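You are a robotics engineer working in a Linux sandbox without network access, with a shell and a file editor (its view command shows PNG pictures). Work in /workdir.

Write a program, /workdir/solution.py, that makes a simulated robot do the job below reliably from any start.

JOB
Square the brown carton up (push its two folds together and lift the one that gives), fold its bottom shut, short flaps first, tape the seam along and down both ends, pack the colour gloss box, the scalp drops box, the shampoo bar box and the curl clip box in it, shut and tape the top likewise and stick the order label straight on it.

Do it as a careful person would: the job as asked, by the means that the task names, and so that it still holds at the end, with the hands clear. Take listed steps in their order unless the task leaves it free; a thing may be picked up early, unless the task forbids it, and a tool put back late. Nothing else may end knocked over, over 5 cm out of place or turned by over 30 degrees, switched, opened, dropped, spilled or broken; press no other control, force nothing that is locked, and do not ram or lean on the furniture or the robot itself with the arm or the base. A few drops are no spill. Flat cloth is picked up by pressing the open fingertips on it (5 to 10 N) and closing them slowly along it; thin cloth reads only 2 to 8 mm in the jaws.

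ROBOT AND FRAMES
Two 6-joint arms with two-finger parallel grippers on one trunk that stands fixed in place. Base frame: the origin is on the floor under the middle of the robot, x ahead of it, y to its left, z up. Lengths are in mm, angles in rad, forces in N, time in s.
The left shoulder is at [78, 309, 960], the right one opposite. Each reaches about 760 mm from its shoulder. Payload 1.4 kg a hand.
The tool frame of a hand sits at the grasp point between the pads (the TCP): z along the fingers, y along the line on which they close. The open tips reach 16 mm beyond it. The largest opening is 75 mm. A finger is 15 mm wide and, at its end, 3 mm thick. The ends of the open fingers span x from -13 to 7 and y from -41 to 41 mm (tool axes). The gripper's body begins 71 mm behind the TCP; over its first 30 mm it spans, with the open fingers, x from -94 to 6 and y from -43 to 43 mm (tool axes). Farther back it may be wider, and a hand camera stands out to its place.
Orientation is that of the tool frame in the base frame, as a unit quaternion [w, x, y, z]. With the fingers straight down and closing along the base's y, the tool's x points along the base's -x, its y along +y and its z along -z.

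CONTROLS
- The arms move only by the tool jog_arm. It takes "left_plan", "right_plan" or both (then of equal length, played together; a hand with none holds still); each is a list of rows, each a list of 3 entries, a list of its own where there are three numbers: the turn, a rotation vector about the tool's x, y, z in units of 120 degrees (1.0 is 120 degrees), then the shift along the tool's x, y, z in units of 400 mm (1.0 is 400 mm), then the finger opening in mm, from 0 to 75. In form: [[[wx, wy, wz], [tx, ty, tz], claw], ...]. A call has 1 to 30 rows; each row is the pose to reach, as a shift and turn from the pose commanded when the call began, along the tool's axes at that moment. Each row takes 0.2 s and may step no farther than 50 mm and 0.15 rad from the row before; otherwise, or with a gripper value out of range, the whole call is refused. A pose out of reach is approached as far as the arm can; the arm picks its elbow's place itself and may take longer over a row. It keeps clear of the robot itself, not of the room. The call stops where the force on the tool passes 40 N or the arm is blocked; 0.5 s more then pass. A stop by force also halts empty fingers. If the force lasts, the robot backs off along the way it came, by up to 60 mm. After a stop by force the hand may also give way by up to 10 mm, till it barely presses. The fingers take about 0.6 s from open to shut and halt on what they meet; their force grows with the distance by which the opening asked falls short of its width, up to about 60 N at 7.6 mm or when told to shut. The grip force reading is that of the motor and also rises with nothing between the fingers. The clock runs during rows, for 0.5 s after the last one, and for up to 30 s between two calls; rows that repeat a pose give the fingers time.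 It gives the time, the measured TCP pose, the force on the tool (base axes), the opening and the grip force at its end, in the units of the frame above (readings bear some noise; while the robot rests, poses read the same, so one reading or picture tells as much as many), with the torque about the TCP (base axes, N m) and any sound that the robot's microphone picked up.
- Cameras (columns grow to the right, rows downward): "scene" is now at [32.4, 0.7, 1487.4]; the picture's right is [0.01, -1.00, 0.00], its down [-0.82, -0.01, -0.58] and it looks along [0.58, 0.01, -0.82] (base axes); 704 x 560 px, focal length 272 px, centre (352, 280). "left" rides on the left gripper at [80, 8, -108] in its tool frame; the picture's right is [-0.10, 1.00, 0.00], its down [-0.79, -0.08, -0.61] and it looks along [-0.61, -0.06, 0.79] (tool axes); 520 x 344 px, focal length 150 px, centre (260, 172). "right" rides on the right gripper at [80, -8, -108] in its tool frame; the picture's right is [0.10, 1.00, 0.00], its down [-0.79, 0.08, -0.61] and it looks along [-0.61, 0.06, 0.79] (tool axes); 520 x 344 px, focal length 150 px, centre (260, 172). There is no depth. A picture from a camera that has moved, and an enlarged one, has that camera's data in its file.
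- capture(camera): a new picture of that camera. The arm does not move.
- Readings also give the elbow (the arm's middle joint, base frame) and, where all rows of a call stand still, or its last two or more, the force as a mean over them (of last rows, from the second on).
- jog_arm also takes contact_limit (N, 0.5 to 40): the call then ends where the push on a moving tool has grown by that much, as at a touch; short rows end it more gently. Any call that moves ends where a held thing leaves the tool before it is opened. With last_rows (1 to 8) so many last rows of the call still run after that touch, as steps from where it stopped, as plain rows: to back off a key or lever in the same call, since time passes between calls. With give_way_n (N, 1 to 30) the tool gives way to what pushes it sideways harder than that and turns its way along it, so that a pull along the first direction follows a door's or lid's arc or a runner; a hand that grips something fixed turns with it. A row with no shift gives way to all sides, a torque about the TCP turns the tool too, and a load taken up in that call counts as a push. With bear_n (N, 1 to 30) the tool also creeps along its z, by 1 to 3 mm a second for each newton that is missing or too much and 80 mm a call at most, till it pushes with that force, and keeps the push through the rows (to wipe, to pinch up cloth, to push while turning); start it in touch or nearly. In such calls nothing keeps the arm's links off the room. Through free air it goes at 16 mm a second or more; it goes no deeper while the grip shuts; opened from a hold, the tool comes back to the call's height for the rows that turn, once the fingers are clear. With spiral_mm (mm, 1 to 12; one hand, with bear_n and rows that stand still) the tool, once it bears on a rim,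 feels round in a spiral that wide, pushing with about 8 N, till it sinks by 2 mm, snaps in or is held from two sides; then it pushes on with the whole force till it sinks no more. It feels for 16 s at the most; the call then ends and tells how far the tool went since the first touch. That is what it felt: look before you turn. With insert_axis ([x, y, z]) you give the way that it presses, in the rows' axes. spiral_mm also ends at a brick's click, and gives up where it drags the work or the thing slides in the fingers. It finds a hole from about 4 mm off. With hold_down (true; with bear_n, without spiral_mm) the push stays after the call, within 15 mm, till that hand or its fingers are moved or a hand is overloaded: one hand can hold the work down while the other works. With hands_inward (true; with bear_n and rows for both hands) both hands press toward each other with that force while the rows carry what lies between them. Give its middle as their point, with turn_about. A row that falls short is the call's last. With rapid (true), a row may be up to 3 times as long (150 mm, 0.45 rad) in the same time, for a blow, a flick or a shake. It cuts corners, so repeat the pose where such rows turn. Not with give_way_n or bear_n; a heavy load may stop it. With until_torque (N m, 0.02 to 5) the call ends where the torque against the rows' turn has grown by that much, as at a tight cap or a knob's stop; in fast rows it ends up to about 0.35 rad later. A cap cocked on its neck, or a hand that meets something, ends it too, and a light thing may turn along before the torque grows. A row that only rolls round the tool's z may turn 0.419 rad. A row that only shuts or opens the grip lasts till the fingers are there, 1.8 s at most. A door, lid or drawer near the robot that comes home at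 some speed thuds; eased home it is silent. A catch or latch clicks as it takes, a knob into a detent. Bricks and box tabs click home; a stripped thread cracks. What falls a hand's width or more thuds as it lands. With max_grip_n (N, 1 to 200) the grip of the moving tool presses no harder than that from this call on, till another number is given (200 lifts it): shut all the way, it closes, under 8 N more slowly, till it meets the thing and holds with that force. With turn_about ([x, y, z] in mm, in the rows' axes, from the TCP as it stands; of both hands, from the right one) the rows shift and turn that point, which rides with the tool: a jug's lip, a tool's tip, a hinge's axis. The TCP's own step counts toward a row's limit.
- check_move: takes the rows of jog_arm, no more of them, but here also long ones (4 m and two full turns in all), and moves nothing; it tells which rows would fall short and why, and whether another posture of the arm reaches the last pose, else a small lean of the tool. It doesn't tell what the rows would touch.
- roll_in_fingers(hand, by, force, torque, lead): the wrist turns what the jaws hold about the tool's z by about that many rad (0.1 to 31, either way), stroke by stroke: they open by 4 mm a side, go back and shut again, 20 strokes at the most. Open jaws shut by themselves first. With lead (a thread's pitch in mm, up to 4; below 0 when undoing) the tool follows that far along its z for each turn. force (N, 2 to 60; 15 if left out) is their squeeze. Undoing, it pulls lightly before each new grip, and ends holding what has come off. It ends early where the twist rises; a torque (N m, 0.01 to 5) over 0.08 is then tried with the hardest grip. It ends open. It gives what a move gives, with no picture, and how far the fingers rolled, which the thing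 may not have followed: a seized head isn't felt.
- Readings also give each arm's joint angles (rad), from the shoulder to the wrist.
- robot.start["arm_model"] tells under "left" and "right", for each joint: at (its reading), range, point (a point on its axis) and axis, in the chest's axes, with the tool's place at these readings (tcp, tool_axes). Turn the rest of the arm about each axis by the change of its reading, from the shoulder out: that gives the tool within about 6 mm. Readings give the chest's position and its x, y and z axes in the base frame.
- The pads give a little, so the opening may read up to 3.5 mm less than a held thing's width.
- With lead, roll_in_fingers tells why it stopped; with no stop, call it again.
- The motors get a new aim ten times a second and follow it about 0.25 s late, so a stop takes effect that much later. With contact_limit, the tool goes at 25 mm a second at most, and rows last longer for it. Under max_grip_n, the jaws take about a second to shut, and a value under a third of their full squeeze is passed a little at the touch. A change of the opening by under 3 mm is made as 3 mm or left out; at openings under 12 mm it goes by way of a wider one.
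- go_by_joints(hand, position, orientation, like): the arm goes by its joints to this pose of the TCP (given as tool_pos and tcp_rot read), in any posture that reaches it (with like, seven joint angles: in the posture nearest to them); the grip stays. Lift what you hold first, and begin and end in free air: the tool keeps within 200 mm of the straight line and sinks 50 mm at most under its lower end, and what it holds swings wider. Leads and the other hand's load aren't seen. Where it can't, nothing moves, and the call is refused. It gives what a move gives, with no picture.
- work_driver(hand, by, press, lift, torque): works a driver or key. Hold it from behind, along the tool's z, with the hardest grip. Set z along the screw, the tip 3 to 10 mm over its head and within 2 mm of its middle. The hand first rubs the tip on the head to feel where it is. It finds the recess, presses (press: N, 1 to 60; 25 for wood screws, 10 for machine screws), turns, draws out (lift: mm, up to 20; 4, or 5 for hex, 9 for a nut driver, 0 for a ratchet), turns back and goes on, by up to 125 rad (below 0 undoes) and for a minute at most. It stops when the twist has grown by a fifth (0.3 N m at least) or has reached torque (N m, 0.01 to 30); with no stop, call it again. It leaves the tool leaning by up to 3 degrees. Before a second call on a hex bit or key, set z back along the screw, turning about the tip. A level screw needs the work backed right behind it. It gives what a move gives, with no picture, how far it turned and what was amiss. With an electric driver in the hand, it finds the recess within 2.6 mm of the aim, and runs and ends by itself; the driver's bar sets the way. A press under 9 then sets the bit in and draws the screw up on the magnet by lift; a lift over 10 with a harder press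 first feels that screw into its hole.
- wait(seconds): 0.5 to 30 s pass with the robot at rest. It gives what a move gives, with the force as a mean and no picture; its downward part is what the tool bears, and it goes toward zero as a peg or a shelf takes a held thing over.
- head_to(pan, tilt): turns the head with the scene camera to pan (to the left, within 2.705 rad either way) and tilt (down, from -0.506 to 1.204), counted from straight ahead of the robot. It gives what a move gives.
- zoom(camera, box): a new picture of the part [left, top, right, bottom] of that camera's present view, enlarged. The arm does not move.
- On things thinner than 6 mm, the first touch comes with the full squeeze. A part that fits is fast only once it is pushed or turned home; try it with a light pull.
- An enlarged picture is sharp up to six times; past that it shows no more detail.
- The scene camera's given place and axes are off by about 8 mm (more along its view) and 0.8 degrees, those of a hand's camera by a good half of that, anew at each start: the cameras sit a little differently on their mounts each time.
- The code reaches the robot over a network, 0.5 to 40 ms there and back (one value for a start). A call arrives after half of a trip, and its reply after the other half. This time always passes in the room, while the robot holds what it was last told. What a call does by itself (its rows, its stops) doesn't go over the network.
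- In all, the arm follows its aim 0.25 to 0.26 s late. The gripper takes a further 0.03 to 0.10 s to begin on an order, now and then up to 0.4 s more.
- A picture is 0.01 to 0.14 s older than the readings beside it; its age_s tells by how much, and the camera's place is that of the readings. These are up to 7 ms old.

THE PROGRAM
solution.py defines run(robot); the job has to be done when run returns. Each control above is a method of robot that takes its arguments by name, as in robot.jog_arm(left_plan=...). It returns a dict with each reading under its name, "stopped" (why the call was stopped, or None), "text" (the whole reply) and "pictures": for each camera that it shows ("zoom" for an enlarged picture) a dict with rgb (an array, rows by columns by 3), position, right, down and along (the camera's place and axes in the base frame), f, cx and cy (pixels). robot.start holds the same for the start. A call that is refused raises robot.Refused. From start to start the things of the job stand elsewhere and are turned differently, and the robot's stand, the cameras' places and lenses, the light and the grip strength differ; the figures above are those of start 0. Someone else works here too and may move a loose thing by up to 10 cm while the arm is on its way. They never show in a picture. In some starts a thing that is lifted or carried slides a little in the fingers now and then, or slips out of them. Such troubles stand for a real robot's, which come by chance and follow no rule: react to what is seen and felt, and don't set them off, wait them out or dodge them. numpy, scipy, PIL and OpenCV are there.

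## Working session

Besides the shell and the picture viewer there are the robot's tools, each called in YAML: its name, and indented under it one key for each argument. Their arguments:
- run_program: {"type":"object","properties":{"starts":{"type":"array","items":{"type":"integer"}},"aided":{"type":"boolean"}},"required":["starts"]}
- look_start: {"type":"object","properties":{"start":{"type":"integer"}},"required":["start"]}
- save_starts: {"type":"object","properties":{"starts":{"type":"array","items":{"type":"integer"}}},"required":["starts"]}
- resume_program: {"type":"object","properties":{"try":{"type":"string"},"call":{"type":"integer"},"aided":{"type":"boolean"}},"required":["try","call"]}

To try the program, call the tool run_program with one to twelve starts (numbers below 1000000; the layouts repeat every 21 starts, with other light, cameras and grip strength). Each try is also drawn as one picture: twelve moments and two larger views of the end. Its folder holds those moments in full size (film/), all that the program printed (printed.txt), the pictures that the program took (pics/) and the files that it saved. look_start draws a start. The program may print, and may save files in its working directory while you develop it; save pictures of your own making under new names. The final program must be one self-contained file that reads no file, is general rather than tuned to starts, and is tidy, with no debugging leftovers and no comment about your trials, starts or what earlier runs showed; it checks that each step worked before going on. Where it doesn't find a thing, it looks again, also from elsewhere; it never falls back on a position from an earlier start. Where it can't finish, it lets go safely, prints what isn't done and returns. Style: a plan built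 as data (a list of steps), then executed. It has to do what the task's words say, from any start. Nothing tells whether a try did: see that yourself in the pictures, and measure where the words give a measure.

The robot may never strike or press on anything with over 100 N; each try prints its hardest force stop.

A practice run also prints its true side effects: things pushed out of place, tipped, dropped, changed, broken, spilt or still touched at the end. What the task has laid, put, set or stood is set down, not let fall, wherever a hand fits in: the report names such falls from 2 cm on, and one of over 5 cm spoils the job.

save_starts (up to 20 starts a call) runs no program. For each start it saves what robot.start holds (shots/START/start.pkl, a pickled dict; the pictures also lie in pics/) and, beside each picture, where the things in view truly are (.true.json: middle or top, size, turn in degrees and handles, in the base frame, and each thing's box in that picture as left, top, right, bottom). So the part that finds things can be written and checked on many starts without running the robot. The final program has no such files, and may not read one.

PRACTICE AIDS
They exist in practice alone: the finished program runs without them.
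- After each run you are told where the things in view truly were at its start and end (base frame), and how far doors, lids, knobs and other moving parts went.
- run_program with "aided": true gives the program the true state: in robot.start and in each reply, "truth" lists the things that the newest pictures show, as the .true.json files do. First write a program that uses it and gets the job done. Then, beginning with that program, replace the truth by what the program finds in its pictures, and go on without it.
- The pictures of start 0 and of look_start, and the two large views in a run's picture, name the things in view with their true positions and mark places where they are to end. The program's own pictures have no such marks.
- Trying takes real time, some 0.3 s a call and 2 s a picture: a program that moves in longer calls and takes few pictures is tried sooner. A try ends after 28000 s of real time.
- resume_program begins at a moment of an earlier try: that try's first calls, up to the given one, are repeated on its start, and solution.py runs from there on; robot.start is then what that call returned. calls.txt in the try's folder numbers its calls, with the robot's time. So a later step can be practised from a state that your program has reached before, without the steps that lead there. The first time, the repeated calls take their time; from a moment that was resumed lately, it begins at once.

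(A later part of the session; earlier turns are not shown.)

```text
truly, at the end (base frame, mm): brown carton middle [503.0, -106.0, 790.0], turned -77.0 degrees; colour gloss box middle [389.0, -91.0, 765.0], turned -167.0 degrees; brown carton inside top [429.0, -124.0, 748.0], turned -77.0 degrees; scalp drops box middle [442.0, -73.0, 765.0], turned 14.0 degrees; shampoo bar box middle [379.0, -76.0, 798.0], turned -170.0 degrees; curl clip box middle [441.0, -60.0, 796.0], turned 13.0 degrees; order label middle [468.0, -129.0, 840.0], turned -167.0 degrees; red tape gun middle [581.0, -477.0, 769.0], turned -2.0 degrees; brown carton right wall middle [455.0, -236.0, 790.0], turned to 87.4 degrees (shut 90.0, open 0.0); brown carton right top flap middle [445.0, -199.0, 834.0], turned to 90.0 degrees (shut 90.0, open 0.0); brown carton back top flap middle [393.0, -139.0, 838.0], turned to 90.1 degrees (shut 90.0, open 0.0); brown carton front top flap middle [466.0, -115.0, 838.0], turned to 90.3 degrees (shut 90.0, open 0.0); brown carton back bottom flap middle [393.0, -139.0, 742.0], turned to 90.0 degrees (shut 90.0, open 0.0); brown carton back wall middle [355.0, -148.0, 790.0], turned to 92.6 degrees (shut 90.0, open 0.0); brown carton front bottom flap middle [466.0, -115.0, 742.0], turned to 90.0 degrees (shut 90.0, open 0.0); carton leaflet middle [871.0, -224.0, 873.0], turned -91.0 degrees
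truly, parts that move: brown carton left bottom flap turns from 90 (shut) to 0 (open) degrees: 0 at the start, 0 to 151.8 on the way, 89.7 at the end; brown carton front bottom flap turns from 90 (shut) to 0 (open) degrees: 0 at the start, -0.7 to 90.4 on the way, 90 at the end; brown carton left wall turns from 90 (shut) to 0 (open) degrees: 2 at the start, 2 to 135 on the way, 87.4 at the end; brown carton back bottom flap turns from 90 (shut) to 0 (open) degrees: 0 at the start, -9.4 to 90.1 on the way, 90 at the end; brown carton back wall turns from 90 (shut) to 0 (open) degrees: 178 at the start, 45 to 178 on the way, 92.6 at the end; brown carton left top flap turns from 90 (shut) to 0 (open) degrees: 0 at the start, -8.5 to 105.4 on the way, 90 at the end; brown carton back top flap turns from 90 (shut) to 0 (open) degrees: 0 at the start, -2.4 to 90.3 on the way, 90.1 at the end; brown carton front top flap turns from 90 (shut) to 0 (open) degrees: 0 at the start, -1.5 to 90.3 on the way, 90.3 at the end

start 85: the program ran to its end; ended at 2702 s after 1331 calls; force stops 0; side effects: none; picture: runs/108_start85/film.png
truly, at the start (base frame, mm): brown carton middle [368.0, -78.0, 742.0], turned -67.0 degrees; colour gloss box middle [536.0, 215.0, 758.0], turned 168.0 degrees; brown carton inside top [329.0, -95.0, 818.0], turned -67.0 degrees; scalp drops box middle [351.0, 220.0, 758.0], turned -94.0 degrees; shampoo bar box middle [425.0, 141.0, 755.0], turned 177.0 degrees; curl clip box middle [337.0, 329.0, 752.0], turned 73.0 degrees; order label middle [635.0, 172.0, 815.0], turned -84.0 degrees; brown carton left wall middle [354.0, -46.0, 748.0], turned to 2.0 degrees (shut 90.0, open 0.0); brown carton left bottom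 flap middle [278.0, -79.0, 748.0], turned to 0.0 degrees (shut 90.0, open 0.0); brown carton front bottom flap middle [289.0, -113.0, 742.0], turned to 0.0 degrees (shut 90.0, open 0.0); brown carton left top flap middle [429.0, -13.0, 748.0], turned to 0.0 degrees (shut 90.0, open 0.0); brown carton front top flap middle [447.0, -44.0, 742.0], turned to 0.0 degrees (shut 90.0, open 0.0); brown carton back wall middle [428.0, -216.0, 751.0], turned to 178.0 degrees (shut 90.0, open 0.0); brown carton back bottom flap middle [348.0, -250.0, 751.0], turned to 0.0 degrees (shut 90.0, open 0.0); brown carton back top flap middle [507.0, -181.0, 751.0], turned to 0.0 degrees (shut 90.0, open 0.0); label feeder middle [660.0, 175.0, 777.0], turned -84.0 degrees
truly, at the end (base frame, mm): brown carton middle [486.0, -137.0, 790.0], turned -80.0 degrees; colour gloss box middle [367.0, -120.0, 765.0], turned -171.0 degrees; brown carton inside top [411.0, -151.0, 748.0], turned -80.0 degrees; scalp drops box middle [425.0, -105.0, 765.0], turned 9.0 degrees; shampoo bar box middle [361.0, -101.0, 798.0], turned 9.0 degrees; curl clip box middle [428.0, -89.0, 796.0], turned -171.0 degrees; order label middle [376.0, -169.0, 840.0], turned -168.0 degrees; red tape gun middle [480.0, -406.0, 769.0], turned 17.0 degrees; brown carton right wall middle [431.0, -263.0, 790.0], turned to 88.6 degrees (shut 90.0, open 0.0); brown carton right top flap middle [423.0, -226.0, 833.0], turned to 92.2 degrees (shut 90.0, open 0.0); brown carton back top flap middle [373.0, -162.0, 838.0], turned to 90.2 degrees (shut 90.0, open 0.0); brown carton front top flap middle [449.0, -144.0, 838.0], turned to 90.1 degrees (shut 90.0, open 0.0); brown carton back wall middle [336.0, -169.0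, 790.0], turned to 91.4 degrees (shut 90.0, open 0.0); brown carton back bottom flap middle [373.0, -162.0, 742.0], turned to 90.0 degrees (shut 90.0, open 0.0); brown carton front bottom flap middle [449.0, -144.0, 742.0], turned to 90.0 degrees (shut 90.0, open 0.0); brown carton left top flap middle [399.0, -80.0, 834.0], turned to 89.9 degrees (shut 90.0, open 0.0)
truly, parts that move: brown carton left wall turns from 90 (shut) to 0 (open) degrees: 2 at the start, 2 to 135 on the way, 88.6 at the end; brown carton left bottom flap turns from 90 (shut) to 0 (open) degrees: 0 at the start, 0 to 155.4 on the way, 89.7 at the end; brown carton front bottom flap turns from 90 (shut) to 0 (open) degrees: 0 at the start, -3.9 to 90.5 on the way, 90 at the end; brown carton left top flap turns from 90 (shut) to 0 (open) degrees: 0 at the start, -1.7 to 105.2 on the way, 89.9 at the end; brown carton front top flap turns from 90 (shut) to 0 (open) degrees: 0 at the start, -0.7 to 90.6 on the way, 90.1 at the end; brown carton back wall turns from 90 (shut) to 0 (open) degrees: 178 at the start, 45 to 178 on the way, 91.4 at the end; brown carton back bottom flap turns from 90 (shut) to 0 (open) degrees: 0 at the start, -10.8 to 90.4 on the way, 90 at the end; brown carton back top flap turns from 90 (shut) to 0 (open) degrees: 0 at the start, -2.4 to 90.3 on the way, 90.2 at the end
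colour: a hand has run into something or lost its hold
curl: the fingers do not get round the curl clip box

start 86: the program ran to its end; ended at 2821 s after 1392 calls; force stops 1, the hardest at 40 N; side effects: none; picture: runs/108_start86/film.png
truly, at the start (base frame, mm): colour gloss box middle [455.0, 114.0, 758.0], turned 17.0 degrees; brown carton inside top [401.0, -78.0, 818.0], turned -108.0 degrees; scalp drops box middle [368.0, 259.0, 758.0], turned 26.0 degrees; shampoo bar box middle [314.0, 108.0, 755.0], turned -84.0 degrees; curl clip box middle [550.0, 255.0, 752.0], turned 34.0 degrees; order label middle [617.0, 116.0, 815.0], turned -85.0 degrees; brown carton back bottom flap middle [312.0, -206.0, 751.0], turned to 0.0 degrees (shut 90.0, open 0.0); brown carton front bottom flap middle [359.0, -64.0, 742.0], turned to 0.0 degrees (shut 90.0, open 0.0); brown carton left bottom flap middle [374.0, -32.0, 748.0], turned to 0.0 degrees (shut 90.0, open 0.0); brown carton back wall middle [394.0, -233.0, 751.0], turned to 178.0 degrees (shut 90.0, open 0.0); brown carton left wall middle [452.0, -57.0, 748.0], turned to 2.0 degrees (shut 90.0, open 0.0); brown carton back top flap middle [476.0, -260.0, 751.0], turned to 0.0 degrees (shut 90.0, open 0.0); brown carton front top flap middle [523.0, -118.0, 742.0], turned to 0.0 degrees (shut 90.0, open 0.0); brown carton left top flap middle [530.0, -83.0, 748.0], turned to 0.0 degrees (shut 90.0, open 0.0); label feeder middle [643.0, 118.0, 777.0], turned -85.0 degrees; red tape gun middle [462.0, -486.0, 769.0], turned -1.0 degrees
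truly, at the end (base frame, mm): brown carton middle [486.0, -115.0, 790.0], turned -66.0 degrees; scalp drops box middle [415.0, -117.0, 765.0], turned -169.0 degrees; shampoo bar box middle [357.0, -111.0, 798.0], turned 21.0 degrees; curl clip box middle [418.0, -85.0, 796.0], turned -156.0 degrees; order label middle [382.0, -155.0, 840.0], turned 23.0 degrees; red tape gun middle [455.0, -484.0, 769.0], turned -1.0 degrees; brown carton right wall middle [463.0, -251.0, 790.0], turned to 87.4 degrees (shut 90.0, open 0.0); brown carton right top flap middle [446.0, -217.0, 833.0], turned to 92.3 degrees (shut 90.0, open 0.0); brown carton back wall middle [348.0, -183.0, 790.0], turned to 92.6 degrees (shut 90.0, open 0.0); brown carton back top flap middle [383.0, -167.0, 838.0], turned to 90.3 degrees (shut 90.0, open 0.0); brown carton front top flap middle [451.0, -130.0, 838.0], turned to 90.2 degrees (shut 90.0, open 0.0); brown carton left top flap middle [389.0, -81.0, 834.0], turned to 89.9 degrees (shut 90.0, open 0.0); brown carton left bottom flap middle [389.0, -81.0, 745.0], turned to 89.7 degrees (shut 90.0, open 0.0)
truly, parts that move: brown carton back bottom flap turns from 90 (shut) to 0 (open) degrees: 0 at the start, -12.5 to 90.3 on the way, 90 at the end; brown carton front bottom flap turns from 90 (shut) to 0 (open) degrees: 0 at the start, -3 to 90.4 on the way, 90 at the end; brown carton left bottom flap turns from 90 (shut) to 0 (open) degrees: 0 at the start, 0 to 156.8 on the way, 89.7 at the end; brown carton back wall turns from 90 (shut) to 0 (open) degrees: 178 at the start, 51.7 to 178 on the way, 92.6 at the end; brown carton left wall turns from 90 (shut) to 0 (open) degrees: 2 at the start, 2 to 128.3 on the way, 87.4 at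 the end; brown carton back top flap turns from 90 (shut) to 0 (open) degrees: 0 at the start, -20 to 90.3 on the way, 90.3 at the end; brown carton front top flap turns from 90 (shut) to 0 (open) degrees: 0 at the start, -0.8 to 90.6 on the way, 90.2 at the end; brown carton left top flap turns from 90 (shut) to 0 (open) degrees: 0 at the start, 0 to 105.3 on the way, 89.9 at the end
scalp: the scalp drops box does not get down to its place
gunback: a hand has run into something or lost its hold

start 87: the program ran to its end; ended at 2666 s after 1361 calls; force stops 0; side effects: none; picture: runs/108_start87/film.png
truly, at the start (base frame, mm): brown carton middle [495.0, -185.0, 742.0], turned -103.0 degrees; colour gloss box middle [488.0, 277.0, 758.0], turned 65.0 degrees; brown carton inside top [454.0, -175.0, 818.0], turned -103.0 degrees; scalp drops box middle [476.0, 134.0, 758.0], turned -114.0 degrees; shampoo bar box middle [467.0, 16.0, 755.0], turned -26.0 degrees; curl clip box middle [562.0, 51.0, 752.0], turned 84.0 degrees; order label middle [680.0, 132.0, 815.0], turned -98.0 degrees; brown carton front bottom flap middle [411.0, -165.0, 742.0], turned to 0.0 degrees (shut 90.0, open 0.0); brown carton left bottom flap middle [422.0, -132.0, 748.0], turned to 0.0 degrees (shut 90.0, open 0.0); brown carton back bottom flap middle [377.0, -311.0, 751.0], turned to 0.0 degrees (shut 90.0, open 0.0); brown carton left wall middle [503.0, -151.0, 748.0], turned to 2.0 degrees (shut 90.0, open 0.0); brown carton back wall middle [461.0, -331.0, 751.0], turned to 178.0 degrees (shut 90.0, open 0.0); brown carton front top flap middle [579.0, -205.0, 742.0], turned to 0.0 degrees (shut 90.0, open 0.0); brown carton left top flap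 middle [583.0, -169.0, 748.0], turned to 0.0 degrees (shut 90.0, open 0.0); brown carton back top flap middle [545.0, -351.0, 751.0], turned to 0.0 degrees (shut 90.0, open 0.0)
truly, at the end (base frame, mm): brown carton middle [506.0, -111.0, 790.0], turned -78.0 degrees; colour gloss box middle [391.0, -96.0, 765.0], turned -169.0 degrees; brown carton inside top [431.0, -127.0, 748.0], turned -78.0 degrees; scalp drops box middle [441.0, -80.0, 765.0], turned 11.0 degrees; shampoo bar box middle [379.0, -82.0, 798.0], turned -171.0 degrees; curl clip box middle [443.0, -69.0, 796.0], turned -168.0 degrees; order label middle [471.0, -127.0, 840.0], turned -167.0 degrees; red tape gun middle [560.0, -551.0, 769.0], turned 18.0 degrees; brown carton right wall middle [454.0, -240.0, 790.0], turned to 87.4 degrees (shut 90.0, open 0.0); brown carton right top flap middle [445.0, -203.0, 830.0], turned to 95.9 degrees (shut 90.0, open 0.0)
truly, parts that move: brown carton front bottom flap turns from 90 (shut) to 0 (open) degrees: 0 at the start, -2 to 90.4 on the way, 90 at the end; brown carton left bottom flap turns from 90 (shut) to 0 (open) degrees: 0 at the start, 0 to 155.2 on the way, 89.7 at the end; brown carton back bottom flap turns from 90 (shut) to 0 (open) degrees: 0 at the start, -9.2 to 90.4 on the way, 90 at the end; brown carton left wall turns from 90 (shut) to 0 (open) degrees: 2 at the start, 2 to 135 on the way, 87.4 at the end; brown carton back wall turns from 90 (shut) to 0 (open) degrees: 178 at the start, 45 to 178 on the way, 92.6 at the end; brown carton front top flap turns from 90 (shut) to 0 (open) degrees: 0 at the start, -1.5 to 90.5 on the way, 90.3 at the end; brown carton left top flap turns from 90 (shut) to 0 (open) degrees: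 0 at the start, -2.7 to 105.2 on the way, 90 at the end; brown carton back top flap turns from 90 (shut) to 0 (open) degrees: 0 at the start, -5.3 to 90.3 on the way, 90.1 at the end

start 88: the program ran to its end; ended at 2759 s after 1368 calls; force stops 1, the hardest at 40 N; side effects: none; picture: runs/108_start88/film.png
truly, at the start (base frame, mm): brown carton middle [405.0, -169.0, 742.0], turned -85.0 degrees; colour gloss box middle [386.0, 136.0, 758.0], turned -1.0 degrees; brown carton inside top [363.0, -173.0, 818.0], turned -85.0 degrees; scalp drops box middle [468.0, 182.0, 758.0], turned -17.0 degrees; shampoo bar box middle [321.0, 13.0, 755.0], turned 166.0 degrees; curl clip box middle [482.0, 10.0, 752.0], turned -38.0 degrees; order label middle [587.0, 136.0, 815.0], turned -80.0 degrees; brown carton front bottom flap middle [319.0, -177.0, 742.0], turned to 0.0 degrees (shut 90.0, open 0.0); brown carton left bottom flap middle [319.0, -141.0, 748.0], turned to 0.0 degrees (shut 90.0, open 0.0); brown carton back bottom flap middle [332.0, -326.0, 751.0], turned to 0.0 degrees (shut 90.0, open 0.0); brown carton left wall middle [402.0, -134.0, 748.0], turned to 2.0 degrees (shut 90.0, open 0.0); brown carton back wall middle [418.0, -318.0, 751.0], turned to 178.0 degrees (shut 90.0, open 0.0); brown carton front top flap middle [491.0, -161.0, 742.0], turned to 0.0 degrees (shut 90.0, open 0.0); brown carton left top flap middle [484.0, -127.0, 748.0], turned to 0.0 degrees (shut 90.0, open 0.0); brown carton back top flap middle [504.0, -311.0, 751.0], turned to 0.0 degrees (shut 90.0, open 0.0); label feeder middle [613.0, 141.0, 777.0], turned -80.0 degrees
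truly, at the end (base frame, mm): brown carton middle [510.0, -115.0, 790.0], turned -65.0 degrees; scalp drops box middle [442.0, -96.0, 765.0], turned -156.0 degrees; shampoo bar box middle [382.0, -113.0, 798.0], turned 28.0 degrees; curl clip box middle [444.0, -83.0, 796.0], turned -154.0 degrees; order label middle [477.0, -135.0, 840.0], turned -155.0 degrees; red tape gun middle [488.0, -570.0, 769.0], turned 5.0 degrees; brown carton right wall middle [487.0, -249.0, 790.0], turned to 89.6 degrees (shut 90.0, open 0.0); brown carton right top flap middle [471.0, -214.0, 834.0], turned to 90.0 degrees (shut 90.0, open 0.0); carton leaflet middle [695.0, -249.0, 873.0], turned -95.0 degrees; brown carton back wall middle [371.0, -179.0, 790.0], turned to 90.4 degrees (shut 90.0, open 0.0); brown carton back top flap middle [406.0, -163.0, 838.0], turned to 90.1 degrees (shut 90.0, open 0.0); brown carton back bottom flap middle [406.0, -163.0, 742.0], turned to 90.0 degrees (shut 90.0, open 0.0)
truly, parts that move: brown carton front bottom flap turns from 90 (shut) to 0 (open) degrees: 0 at the start, 0 to 90.5 on the way, 90 at the end; brown carton left bottom flap turns from 90 (shut) to 0 (open) degrees: 0 at the start, 0 to 153 on the way, 89.7 at the end; brown carton back bottom flap turns from 90 (shut) to 0 (open) degrees: 0 at the start, -8.3 to 90.4 on the way, 90 at the end; brown carton left wall turns from 90 (shut) to 0 (open) degrees: 2 at the start, 2 to 135 on the way, 89.6 at the end; brown carton back wall turns from 90 (shut) to 0 (open) degrees: 178 at the start, 45 to 178 on the way, 90.4 at the end; brown carton front top flap turns from 90 (shut) to 0 (open) degrees: 0 at the start, -0.5 to 90.3 on the way, 90.3 at the end; brown carton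 left top flap turns from 90 (shut) to 0 (open) degrees: 0 at the start, 0 to 101.5 on the way, 90 at the end; brown carton back top flap turns from 90 (shut) to 0 (open) degrees: 0 at the start, -2.6 to 90.3 on the way, 90.1 at the end
colour: the colour gloss box is no longer where it was
tape4: a hand has run into something or lost its hold

start 89: the program ran to its end; ended at 2768 s after 1382 calls; force stops 2, the hardest at 40 N; side effects: none; picture: runs/108_start89/film.png
truly, at the start (base frame, mm): colour gloss box middle [418.0, 140.0, 758.0], turned 25.0 degrees; brown carton inside top [498.0, -195.0, 818.0], turned -90.0 degrees; scalp drops box middle [589.0, 105.0, 758.0], turned -161.0 degrees; shampoo bar box middle [448.0, 21.0, 755.0], turned 2.0 degrees; curl clip box middle [545.0, -49.0, 752.0], turned -74.0 degrees; order label middle [690.0, 30.0, 815.0], turned -90.0 degrees; brown carton left bottom flap middle [458.0, -160.0, 748.0], turned to 0.0 degrees (shut 90.0, open 0.0); brown carton front bottom flap middle [454.0, -195.0, 742.0], turned to 0.0 degrees (shut 90.0, open 0.0); brown carton back bottom flap middle [454.0, -345.0, 751.0], turned to 0.0 degrees (shut 90.0, open 0.0); brown carton left wall middle [540.0, -160.0, 748.0], turned to 2.0 degrees (shut 90.0, open 0.0); brown carton back wall middle [540.0, -345.0, 751.0], turned to 178.0 degrees (shut 90.0, open 0.0); brown carton left top flap middle [622.0, -160.0, 748.0], turned to 0.0 degrees (shut 90.0, open 0.0)
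truly, at the end (base frame, mm): brown carton middle [515.0, -88.0, 790.0], turned -61.0 degrees; scalp drops box middle [447.0, -76.0, 765.0], turned 28.0 degrees; shampoo bar box middle [383.0, -92.0, 798.0], turned -152.0 degrees; curl clip box middle [440.0, -60.0, 796.0], turned 27.0 degrees; order label middle [478.0, -118.0, 840.0], turned -151.0 degrees; red tape gun middle [556.0, -584.0, 769.0], turned 9.0 degrees; brown carton right wall middle [503.0, -226.0, 790.0], turned to 87.4 degrees (shut 90.0, open 0.0); brown carton right top flap middle [483.0, -193.0, 831.0], turned to 94.0 degrees (shut 90.0, open 0.0)
truly, parts that move: brown carton left bottom flap turns from 90 (shut) to 0 (open) degrees: 0 at the start, 0 to 156 on the way, 89.7 at the end; brown carton front bottom flap turns from 90 (shut) to 0 (open) degrees: 0 at the start, -1.6 to 90.4 on the way, 90 at the end; brown carton back bottom flap turns from 90 (shut) to 0 (open) degrees: 0 at the start, -9.9 to 90.4 on the way, 90 at the end; brown carton left wall turns from 90 (shut) to 0 (open) degrees: 2 at the start, 2 to 135 on the way, 87.4 at the end; brown carton back wall turns from 90 (shut) to 0 (open) degrees: 178 at the start, 45 to 178 on the way, 92.6 at the end; brown carton left top flap turns from 90 (shut) to 0 (open) degrees: 0 at the start, -0.2 to 105.2 on the way, 90 at the end; brown carton front top flap turns from 90 (shut) to 0 (open) degrees: 0 at the start, -1.8 to 90.5 on the way, 90.3 at the end; brown carton back top flap turns from 90 (shut) to 0 (open) degrees: 0 at the start, -4.1 to 90.4 on the way, 90.2 at the end

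start 90: the program ran to its end; ended at 3257 s after 1667 calls; force stops 1, the hardest at 40 N; side effects: none; picture: runs/108_start90/film.png
truly, at the start (base frame, mm): brown carton middle [493.0, -239.0, 742.0], turned -95.0 degrees; colour gloss box middle [466.0, 107.0, 758.0], turned 167.0 degrees; brown carton inside top [451.0, -236.0, 818.0], turned -95.0 degrees; scalp drops box middle [386.0, 150.0, 758.0], turned -171.0 degrees; shampoo bar box middle [567.0, 94.0, 755.0], turned 136.0 degrees; curl clip box middle [550.0, -59.0, 752.0], turned -37.0 degrees; order label middle [712.0, 76.0, 815.0], turned -123.0 degrees; brown carton left bottom flap middle [414.0, -198.0, 748.0], turned to 0.0 degrees (shut 90.0, open 0.0); brown carton front bottom flap middle [407.0, -233.0, 742.0], turned to 0.0 degrees (shut 90.0, open 0.0); brown carton left wall middle [496.0, -204.0, 748.0], turned to 2.0 degrees (shut 90.0, open 0.0); brown carton back bottom flap middle [395.0, -382.0, 751.0], turned to 0.0 degrees (shut 90.0, open 0.0); brown carton left top flap middle [578.0, -211.0, 748.0], turned to 0.0 degrees (shut 90.0, open 0.0); brown carton back wall middle [481.0, -389.0, 751.0], turned to 178.0 degrees (shut 90.0, open 0.0); brown carton back top flap middle [567.0, -396.0, 751.0], turned to 0.0 degrees (shut 90.0, open 0.0)
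truly, at the end (base frame, mm): brown carton middle [522.0, -105.0, 790.0], turned -72.0 degrees; colour gloss box middle [408.0, -104.0, 765.0], turned 19.0 degrees; brown carton inside top [449.0, -129.0, 748.0], turned -72.0 degrees; scalp drops box middle [456.0, -79.0, 765.0], turned 17.0 degrees; shampoo bar box middle [396.0, -86.0, 798.0], turned -163.0 degrees; curl clip box middle [457.0, -67.0, 796.0], turned 17.0 degrees; order label middle [483.0, -127.0, 840.0], turned -162.0 degrees; red tape gun middle [586.0, -602.0, 769.0], turned 16.0 degrees; brown carton right wall middle [485.0, -239.0, 790.0], turned to 87.5 degrees (shut 90.0, open 0.0); brown carton right top flap middle [472.0, -203.0, 834.0], turned to 90.0 degrees (shut 90.0, open 0.0)
truly, parts that move: brown carton left bottom flap turns from 90 (shut) to 0 (open) degrees: 0 at the start, -0.1 to 151.9 on the way, 89.7 at the end; brown carton front bottom flap turns from 90 (shut) to 0 (open) degrees: 0 at the start, -1.1 to 90.4 on the way, 90 at the end; brown carton left wall turns from 90 (shut) to 0 (open) degrees: 2 at the start, 2 to 135 on the way, 87.5 at the end; brown carton back bottom flap turns from 90 (shut) to 0 (open) degrees: 0 at the start, -8.3 to 90.4 on the way, 90 at the end; brown carton left top flap turns from 90 (shut) to 0 (open) degrees: 0 at the start, -8.8 to 105.5 on the way, 89.9 at the end; brown carton back wall turns from 90 (shut) to 0 (open) degrees: 178 at the start, 45 to 178 on the way, 92.5 at the end; brown carton back top flap turns from 90 (shut) to 0 (open) degrees: 0 at the start, -3.6 to 90.3 on the way, 90.2 at the end; brown carton front top flap turns from 90 (shut) to 0 (open) degrees: 0 at the start, -1.4 to 90.4 on the way, 90.3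 at the end
square: the carton does not open
scalp: a hand has run into something or lost its hold
scalp: the scalp drops box is no longer where it was
gunback: a hand has run into something or lost its hold

start 91: the program ran to its end; ended at 3094 s after 1526 calls; force stops 0; side effects: none; picture: runs/108_start91/film.png
truly, at the start (base frame, mm): brown carton middle [364.0, -80.0, 742.0], turned -71.0 degrees; colour gloss box middle [395.0, 281.0, 758.0], turned -11.0 degrees; brown carton inside top [324.0, -93.0, 818.0], turned -71.0 degrees; scalp drops box middle [313.0, 119.0, 758.0], turned -169.0 degrees; shampoo bar box middle [514.0, 159.0, 755.0], turned 76.0 degrees; curl clip box middle [416.0, 136.0, 752.0], turned 53.0 degrees; order label middle [622.0, 126.0, 815.0], turned -110.0 degrees; brown carton left bottom flap middle [275.0, -73.0, 748.0], turned to 0.0 degrees (shut 90.0, open 0.0); brown carton left wall middle [353.0, -46.0, 748.0], turned to 2.0 degrees (shut 90.0, open 0.0); brown carton front bottom flap middle [283.0, -108.0, 742.0], turned to 0.0 degrees (shut 90.0, open 0.0); brown carton left top flap middle [431.0, -20.0, 748.0], turned to 0.0 degrees (shut 90.0, open 0.0); brown carton front top flap middle [446.0, -52.0, 742.0], turned to 0.0 degrees (shut 90.0, open 0.0); brown carton back wall middle [413.0, -222.0, 751.0], turned to 178.0 degrees (shut 90.0, open 0.0); brown carton back bottom flap middle [331.0, -249.0, 751.0], turned to 0.0 degrees (shut 90.0, open 0.0); brown carton back top flap middle [494.0, -194.0, 751.0], turned to 0.0 degrees (shut 90.0, open 0.0); label feeder middle [646.0, 117.0, 777.0], turned -110.0 degrees
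truly, at the end (base frame, mm): brown carton middle [517.0, -104.0, 790.0], turned -65.0 degrees; scalp drops box middle [452.0, -88.0, 765.0], turned 25.0 degrees; shampoo bar box middle [387.0, -105.0, 798.0], turned -154.0 degrees; curl clip box middle [450.0, -70.0, 796.0], turned -156.0 degrees; order label middle [479.0, -130.0, 840.0], turned -156.0 degrees; red tape gun middle [457.0, -515.0, 769.0], turned 12.0 degrees; brown carton right wall middle [495.0, -241.0, 790.0], turned to 87.5 degrees (shut 90.0, open 0.0); brown carton right top flap middle [478.0, -207.0, 832.0], turned to 92.6 degrees (shut 90.0, open 0.0); brown carton back wall middle [380.0, -174.0, 790.0], turned to 92.5 degrees (shut 90.0, open 0.0); brown carton back top flap middle [415.0, -158.0, 838.0], turned to 90.2 degrees (shut 90.0, open 0.0); brown carton back bottom flap middle [415.0, -158.0, 742.0], turned to 90.0 degrees (shut 90.0, open 0.0); brown carton front top flap middle [482.0, -120.0, 838.0], turned to 90.3 degrees (shut 90.0, open 0.0); carton leaflet middle [748.0, -244.0, 873.0], turned -87.0 degrees; brown carton front bottom flap middle [482.0, -120.0, 742.0], turned to 90.0 degrees (shut 90.0, open 0.0)
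truly, parts that move: brown carton left bottom flap turns from 90 (shut) to 0 (open) degrees: 0 at the start, 0 to 155 on the way, 89.7 at the end; brown carton left wall turns from 90 (shut) to 0 (open) degrees: 2 at the start, 2 to 134 on the way, 87.5 at the end; brown carton front bottom flap turns from 90 (shut) to 0 (open) degrees: 0 at the start, -1.3 to 90.4 on the way, 90 at the end; brown carton left top flap turns from 90 (shut) to 0 (open) degrees: 0 at the start, 0 to 105.2 on the way, 89.9 at the end; brown carton front top flap turns from 90 (shut) to 0 (open) degrees: 0 at the start, -0.8 to 90.5 on the way, 90.3 at the end; brown carton back wall turns from 90 (shut) to 0 (open) degrees: 178 at the start, 46 to 178 on the way, 92.5 at the end; brown carton back bottom flap turns from 90 (shut) to 0 (open) degrees: 0 at the start, -9.1 to 90.3 on the way, 90 at the end; brown carton back top flap turns from 90 (shut) to 0 (open) degrees: 0 at the start, -6.7 to 90.3 on the way, 90.2 at the end
square: the carton does not open

start 92: the program ran to its end; ended at 2797 s after 1390 calls; force stops 1, the hardest at 40 N; side effects: none; picture: runs/108_start92/film.png
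truly, at the start (base frame, mm): brown carton middle [499.0, -73.0, 742.0], turned -94.0 degrees; colour gloss box middle [548.0, 307.0, 758.0], turned -98.0 degrees; brown carton inside top [457.0, -70.0, 818.0], turned -94.0 degrees; scalp drops box middle [446.0, 135.0, 758.0], turned -71.0 degrees; shampoo bar box middle [627.0, 165.0, 755.0], turned 176.0 degrees; curl clip box middle [608.0, 66.0, 752.0], turned 165.0 degrees; order label middle [714.0, 124.0, 815.0], turned -100.0 degrees; brown carton front bottom flap middle [413.0, -68.0, 742.0], turned to 0.0 degrees (shut 90.0, open 0.0); brown carton left bottom flap middle [419.0, -33.0, 748.0], turned to 0.0 degrees (shut 90.0, open 0.0); brown carton back bottom flap middle [404.0, -217.0, 751.0], turned to 0.0 degrees (shut 90.0, open 0.0); brown carton left wall middle [501.0, -38.0, 748.0], turned to 2.0 degrees (shut 90.0, open 0.0); brown carton back wall middle [490.0, -222.0, 751.0], turned to 178.0 degrees (shut 90.0, open 0.0); brown carton left top flap middle [583.0, -43.0, 748.0], turned to 0.0 degrees (shut 90.0, open 0.0); brown carton back top flap middle [576.0, -228.0, 751.0], turned to 0.0 degrees (shut 90.0, open 0.0)
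truly, at the end (base frame, mm): brown carton middle [506.0, -116.0, 790.0], turned -80.0 degrees; colour gloss box middle [394.0, -97.0, 765.0], turned 11.0 degrees; brown carton inside top [431.0, -130.0, 748.0], turned -80.0 degrees; scalp drops box middle [448.0, -85.0, 765.0], turned 9.0 degrees; shampoo bar box middle [383.0, -81.0, 798.0], turned 7.0 degrees; curl clip box middle [450.0, -72.0, 796.0], turned 9.0 degrees; order label middle [393.0, -146.0, 840.0], turned -167.0 degrees
truly, parts that move: brown carton front bottom flap turns from 90 (shut) to 0 (open) degrees: 0 at the start, -3.3 to 90.4 on the way, 90 at the end; brown carton left bottom flap turns from 90 (shut) to 0 (open) degrees: 0 at the start, 0 to 154.8 on the way, 89.7 at the end; brown carton back bottom flap turns from 90 (shut) to 0 (open) degrees: 0 at the start, -10.3 to 90.4 on the way, 90 at the end; brown carton left wall turns from 90 (shut) to 0 (open) degrees: 2 at the start, 2 to 135 on the way, 87.4 at the end; brown carton back wall turns from 90 (shut) to 0 (open) degrees: 178 at the start, 45 to 178 on the way, 92.6 at the end; brown carton left top flap turns from 90 (shut) to 0 (open) degrees: 0 at the start, -2.4 to 105.3 on the way, 89.9 at the end; brown carton back top flap turns from 90 (shut) to 0 (open) degrees: 0 at the start, -1.9 to 90.3 on the way, 90.2 at the end; brown carton front top flap turns from 90 (shut) to 0 (open) degrees: 0 at the start, -1.1 to 90.5 on the way, 90.1 at the end
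room: the scalp drops box is no longer where it was
```

```bash
cd /workdir; sed -n '/tape4 done/,$p' runs/108_start81/out.txt | grep -v "^aim" | cut -c1-200 | head -60
```

```text
== tape4 done #1227 t=2426.8 cpu=17.9
  seen #1228 [ 452.6 -134.   789.8] psi=98.1 ang=87.2 fb=90 ft=90 rb=90 rt=90 bb=90 bt=90 lb=90 lt=90 s=[0.48, 0.47] moved=[0. 0.] 0.0
   confirm [706.2  61.   -8.3] 1.54
LABEL left 1.0 slant 0 cam -90 pitch 20
  round #1237 t=2467.0 l tip=[667.5  86.8 815.3] e=[0.  0.  0.3] re=[-0.3 -0.1 -0. ] w=27.6
  shut #1238 t=2468.9 l tip=[669.3  86.8 818.4] e=[1.7 0.  3.2] re=[-0.1 -0.7  0. ] w=0.0
  peel #1239 t=2473.9 l tip=[620.4  97.8 925.2] e=[2.4 3.7 0.2] re=[0.2 0.1 0.2] w=0.0
   lay pitch 30
   confirm [727.1  45.7  -7.9] 1.13
MISHAP lay the label is still on the feeder # 1244
  seen #1254 [ 452.6 -134.   789.8] psi=98.1 ang=87.2 fb=90 ft=90 rb=90 rt=90 bb=90 bt=90 lb=90 lt=90 s=[0.48, 0.48] moved=[0. 0.] 0.0
   confirm [732.4  77.9  -8.3] 0.72
   confirm [640.9  57.5  81.5] 0.56
   confirm [731.   77.7  -7.7] 0.69
   confirm [ 785.7 -108.8   -5.1] 1.07
LABEL right 1.0 slant 0 cam 90 pitch 30
  round #1267 t=2533.6 r tip=[747.2 -79.6 817.4] e=[ 1.  -0.3  2.3] re=[-0.2 -0.3 -0.1] w=27.6
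  shut #1268 t=2535.5 r tip=[746.6 -79.3 816.3] e=[ 0.4 -0.1  1.2] re=[ 0.2 -0.2 -0.2] w=0.0
  peel #1269 t=2540.5 r tip=[694.6 -74.5 911.3] e=[ -1.6   0.4 -13.4] re=[-0.2  1.1  0. ] w=0.0
   lay pitch 30
   confirm [ 787.3 -109.5   -5.2] 1.08
MISHAP lay the label is still on the feeder # 1275
  seen #1285 [ 452.6 -134.   789.8] psi=98.1 ang=87.2 fb=90 ft=90 rb=90 rt=90 bb=90 bt=90 lb=90 lt=90 s=[0.49, 0.48] moved=[0. 0.] 0.0
   confirm [ 787.4 -109.4   -5.5] 1.07
LABEL right 1.0 slant 0 cam 90 pitch 30
  round #1293 t=2596.5 r tip=[747.9 -79.8 814. ] e=[-0.3 -0.3 -1. ] re=[-0.1  0.1 -0.1] w=28.0
  shut #1294 t=2598.4 r tip=[748.8 -78.7 815.2] e=[0.6 0.7 0.2] re=[ 0.1 -0.1  0. ] w=0.0
  peel #1295 t=2603.4 r tip=[698.1 -75.1 915.2] e=[-0.2 -0.4 -9.6] re=[-0.1  0.7  0.2] w=0.0
   lay pitch 30
   confirm [ 787.3 -109.4   -5.5] 1.08
MISHAP lay the label is still on the feeder # 1301
  seen #1311 [ 452.6 -134.   789.8] psi=98.1 ang=87.2 fb=90 ft=90 rb=90 rt=90 bb=90 bt=90 lb=90 lt=90 s=[0.49, 0.49] moved=[0. 0.] 0.0
   confirm [ 787.4 -109.4   -5.5] 1.07
LABEL right 1.0 slant 0 cam 90 pitch 30
  round #1319 t=2659.4 r tip=[749.3 -79.6 815.8] e=[ 1.2 -0.1  0.8] re=[-0.1 -0.  -0. ] w=28.0
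  shut #1320 t=2661.3 r tip=[747.1 -79.7 812.5] e=[-0.9 -0.2 -2.4] re=[0.  0.3 0.1] w=0.0
  peel #1321 t=2666.3 r tip=[698.3 -75.2 914.3] e=[  0.1  -0.5 -10.5] re=[-0.6  0.8 -0.1] w=0.0
   lay pitch 30
   confirm [ 787.2 -109.4   -5.5] 1.08
MISHAP lay the label is still on the feeder # 1327
```

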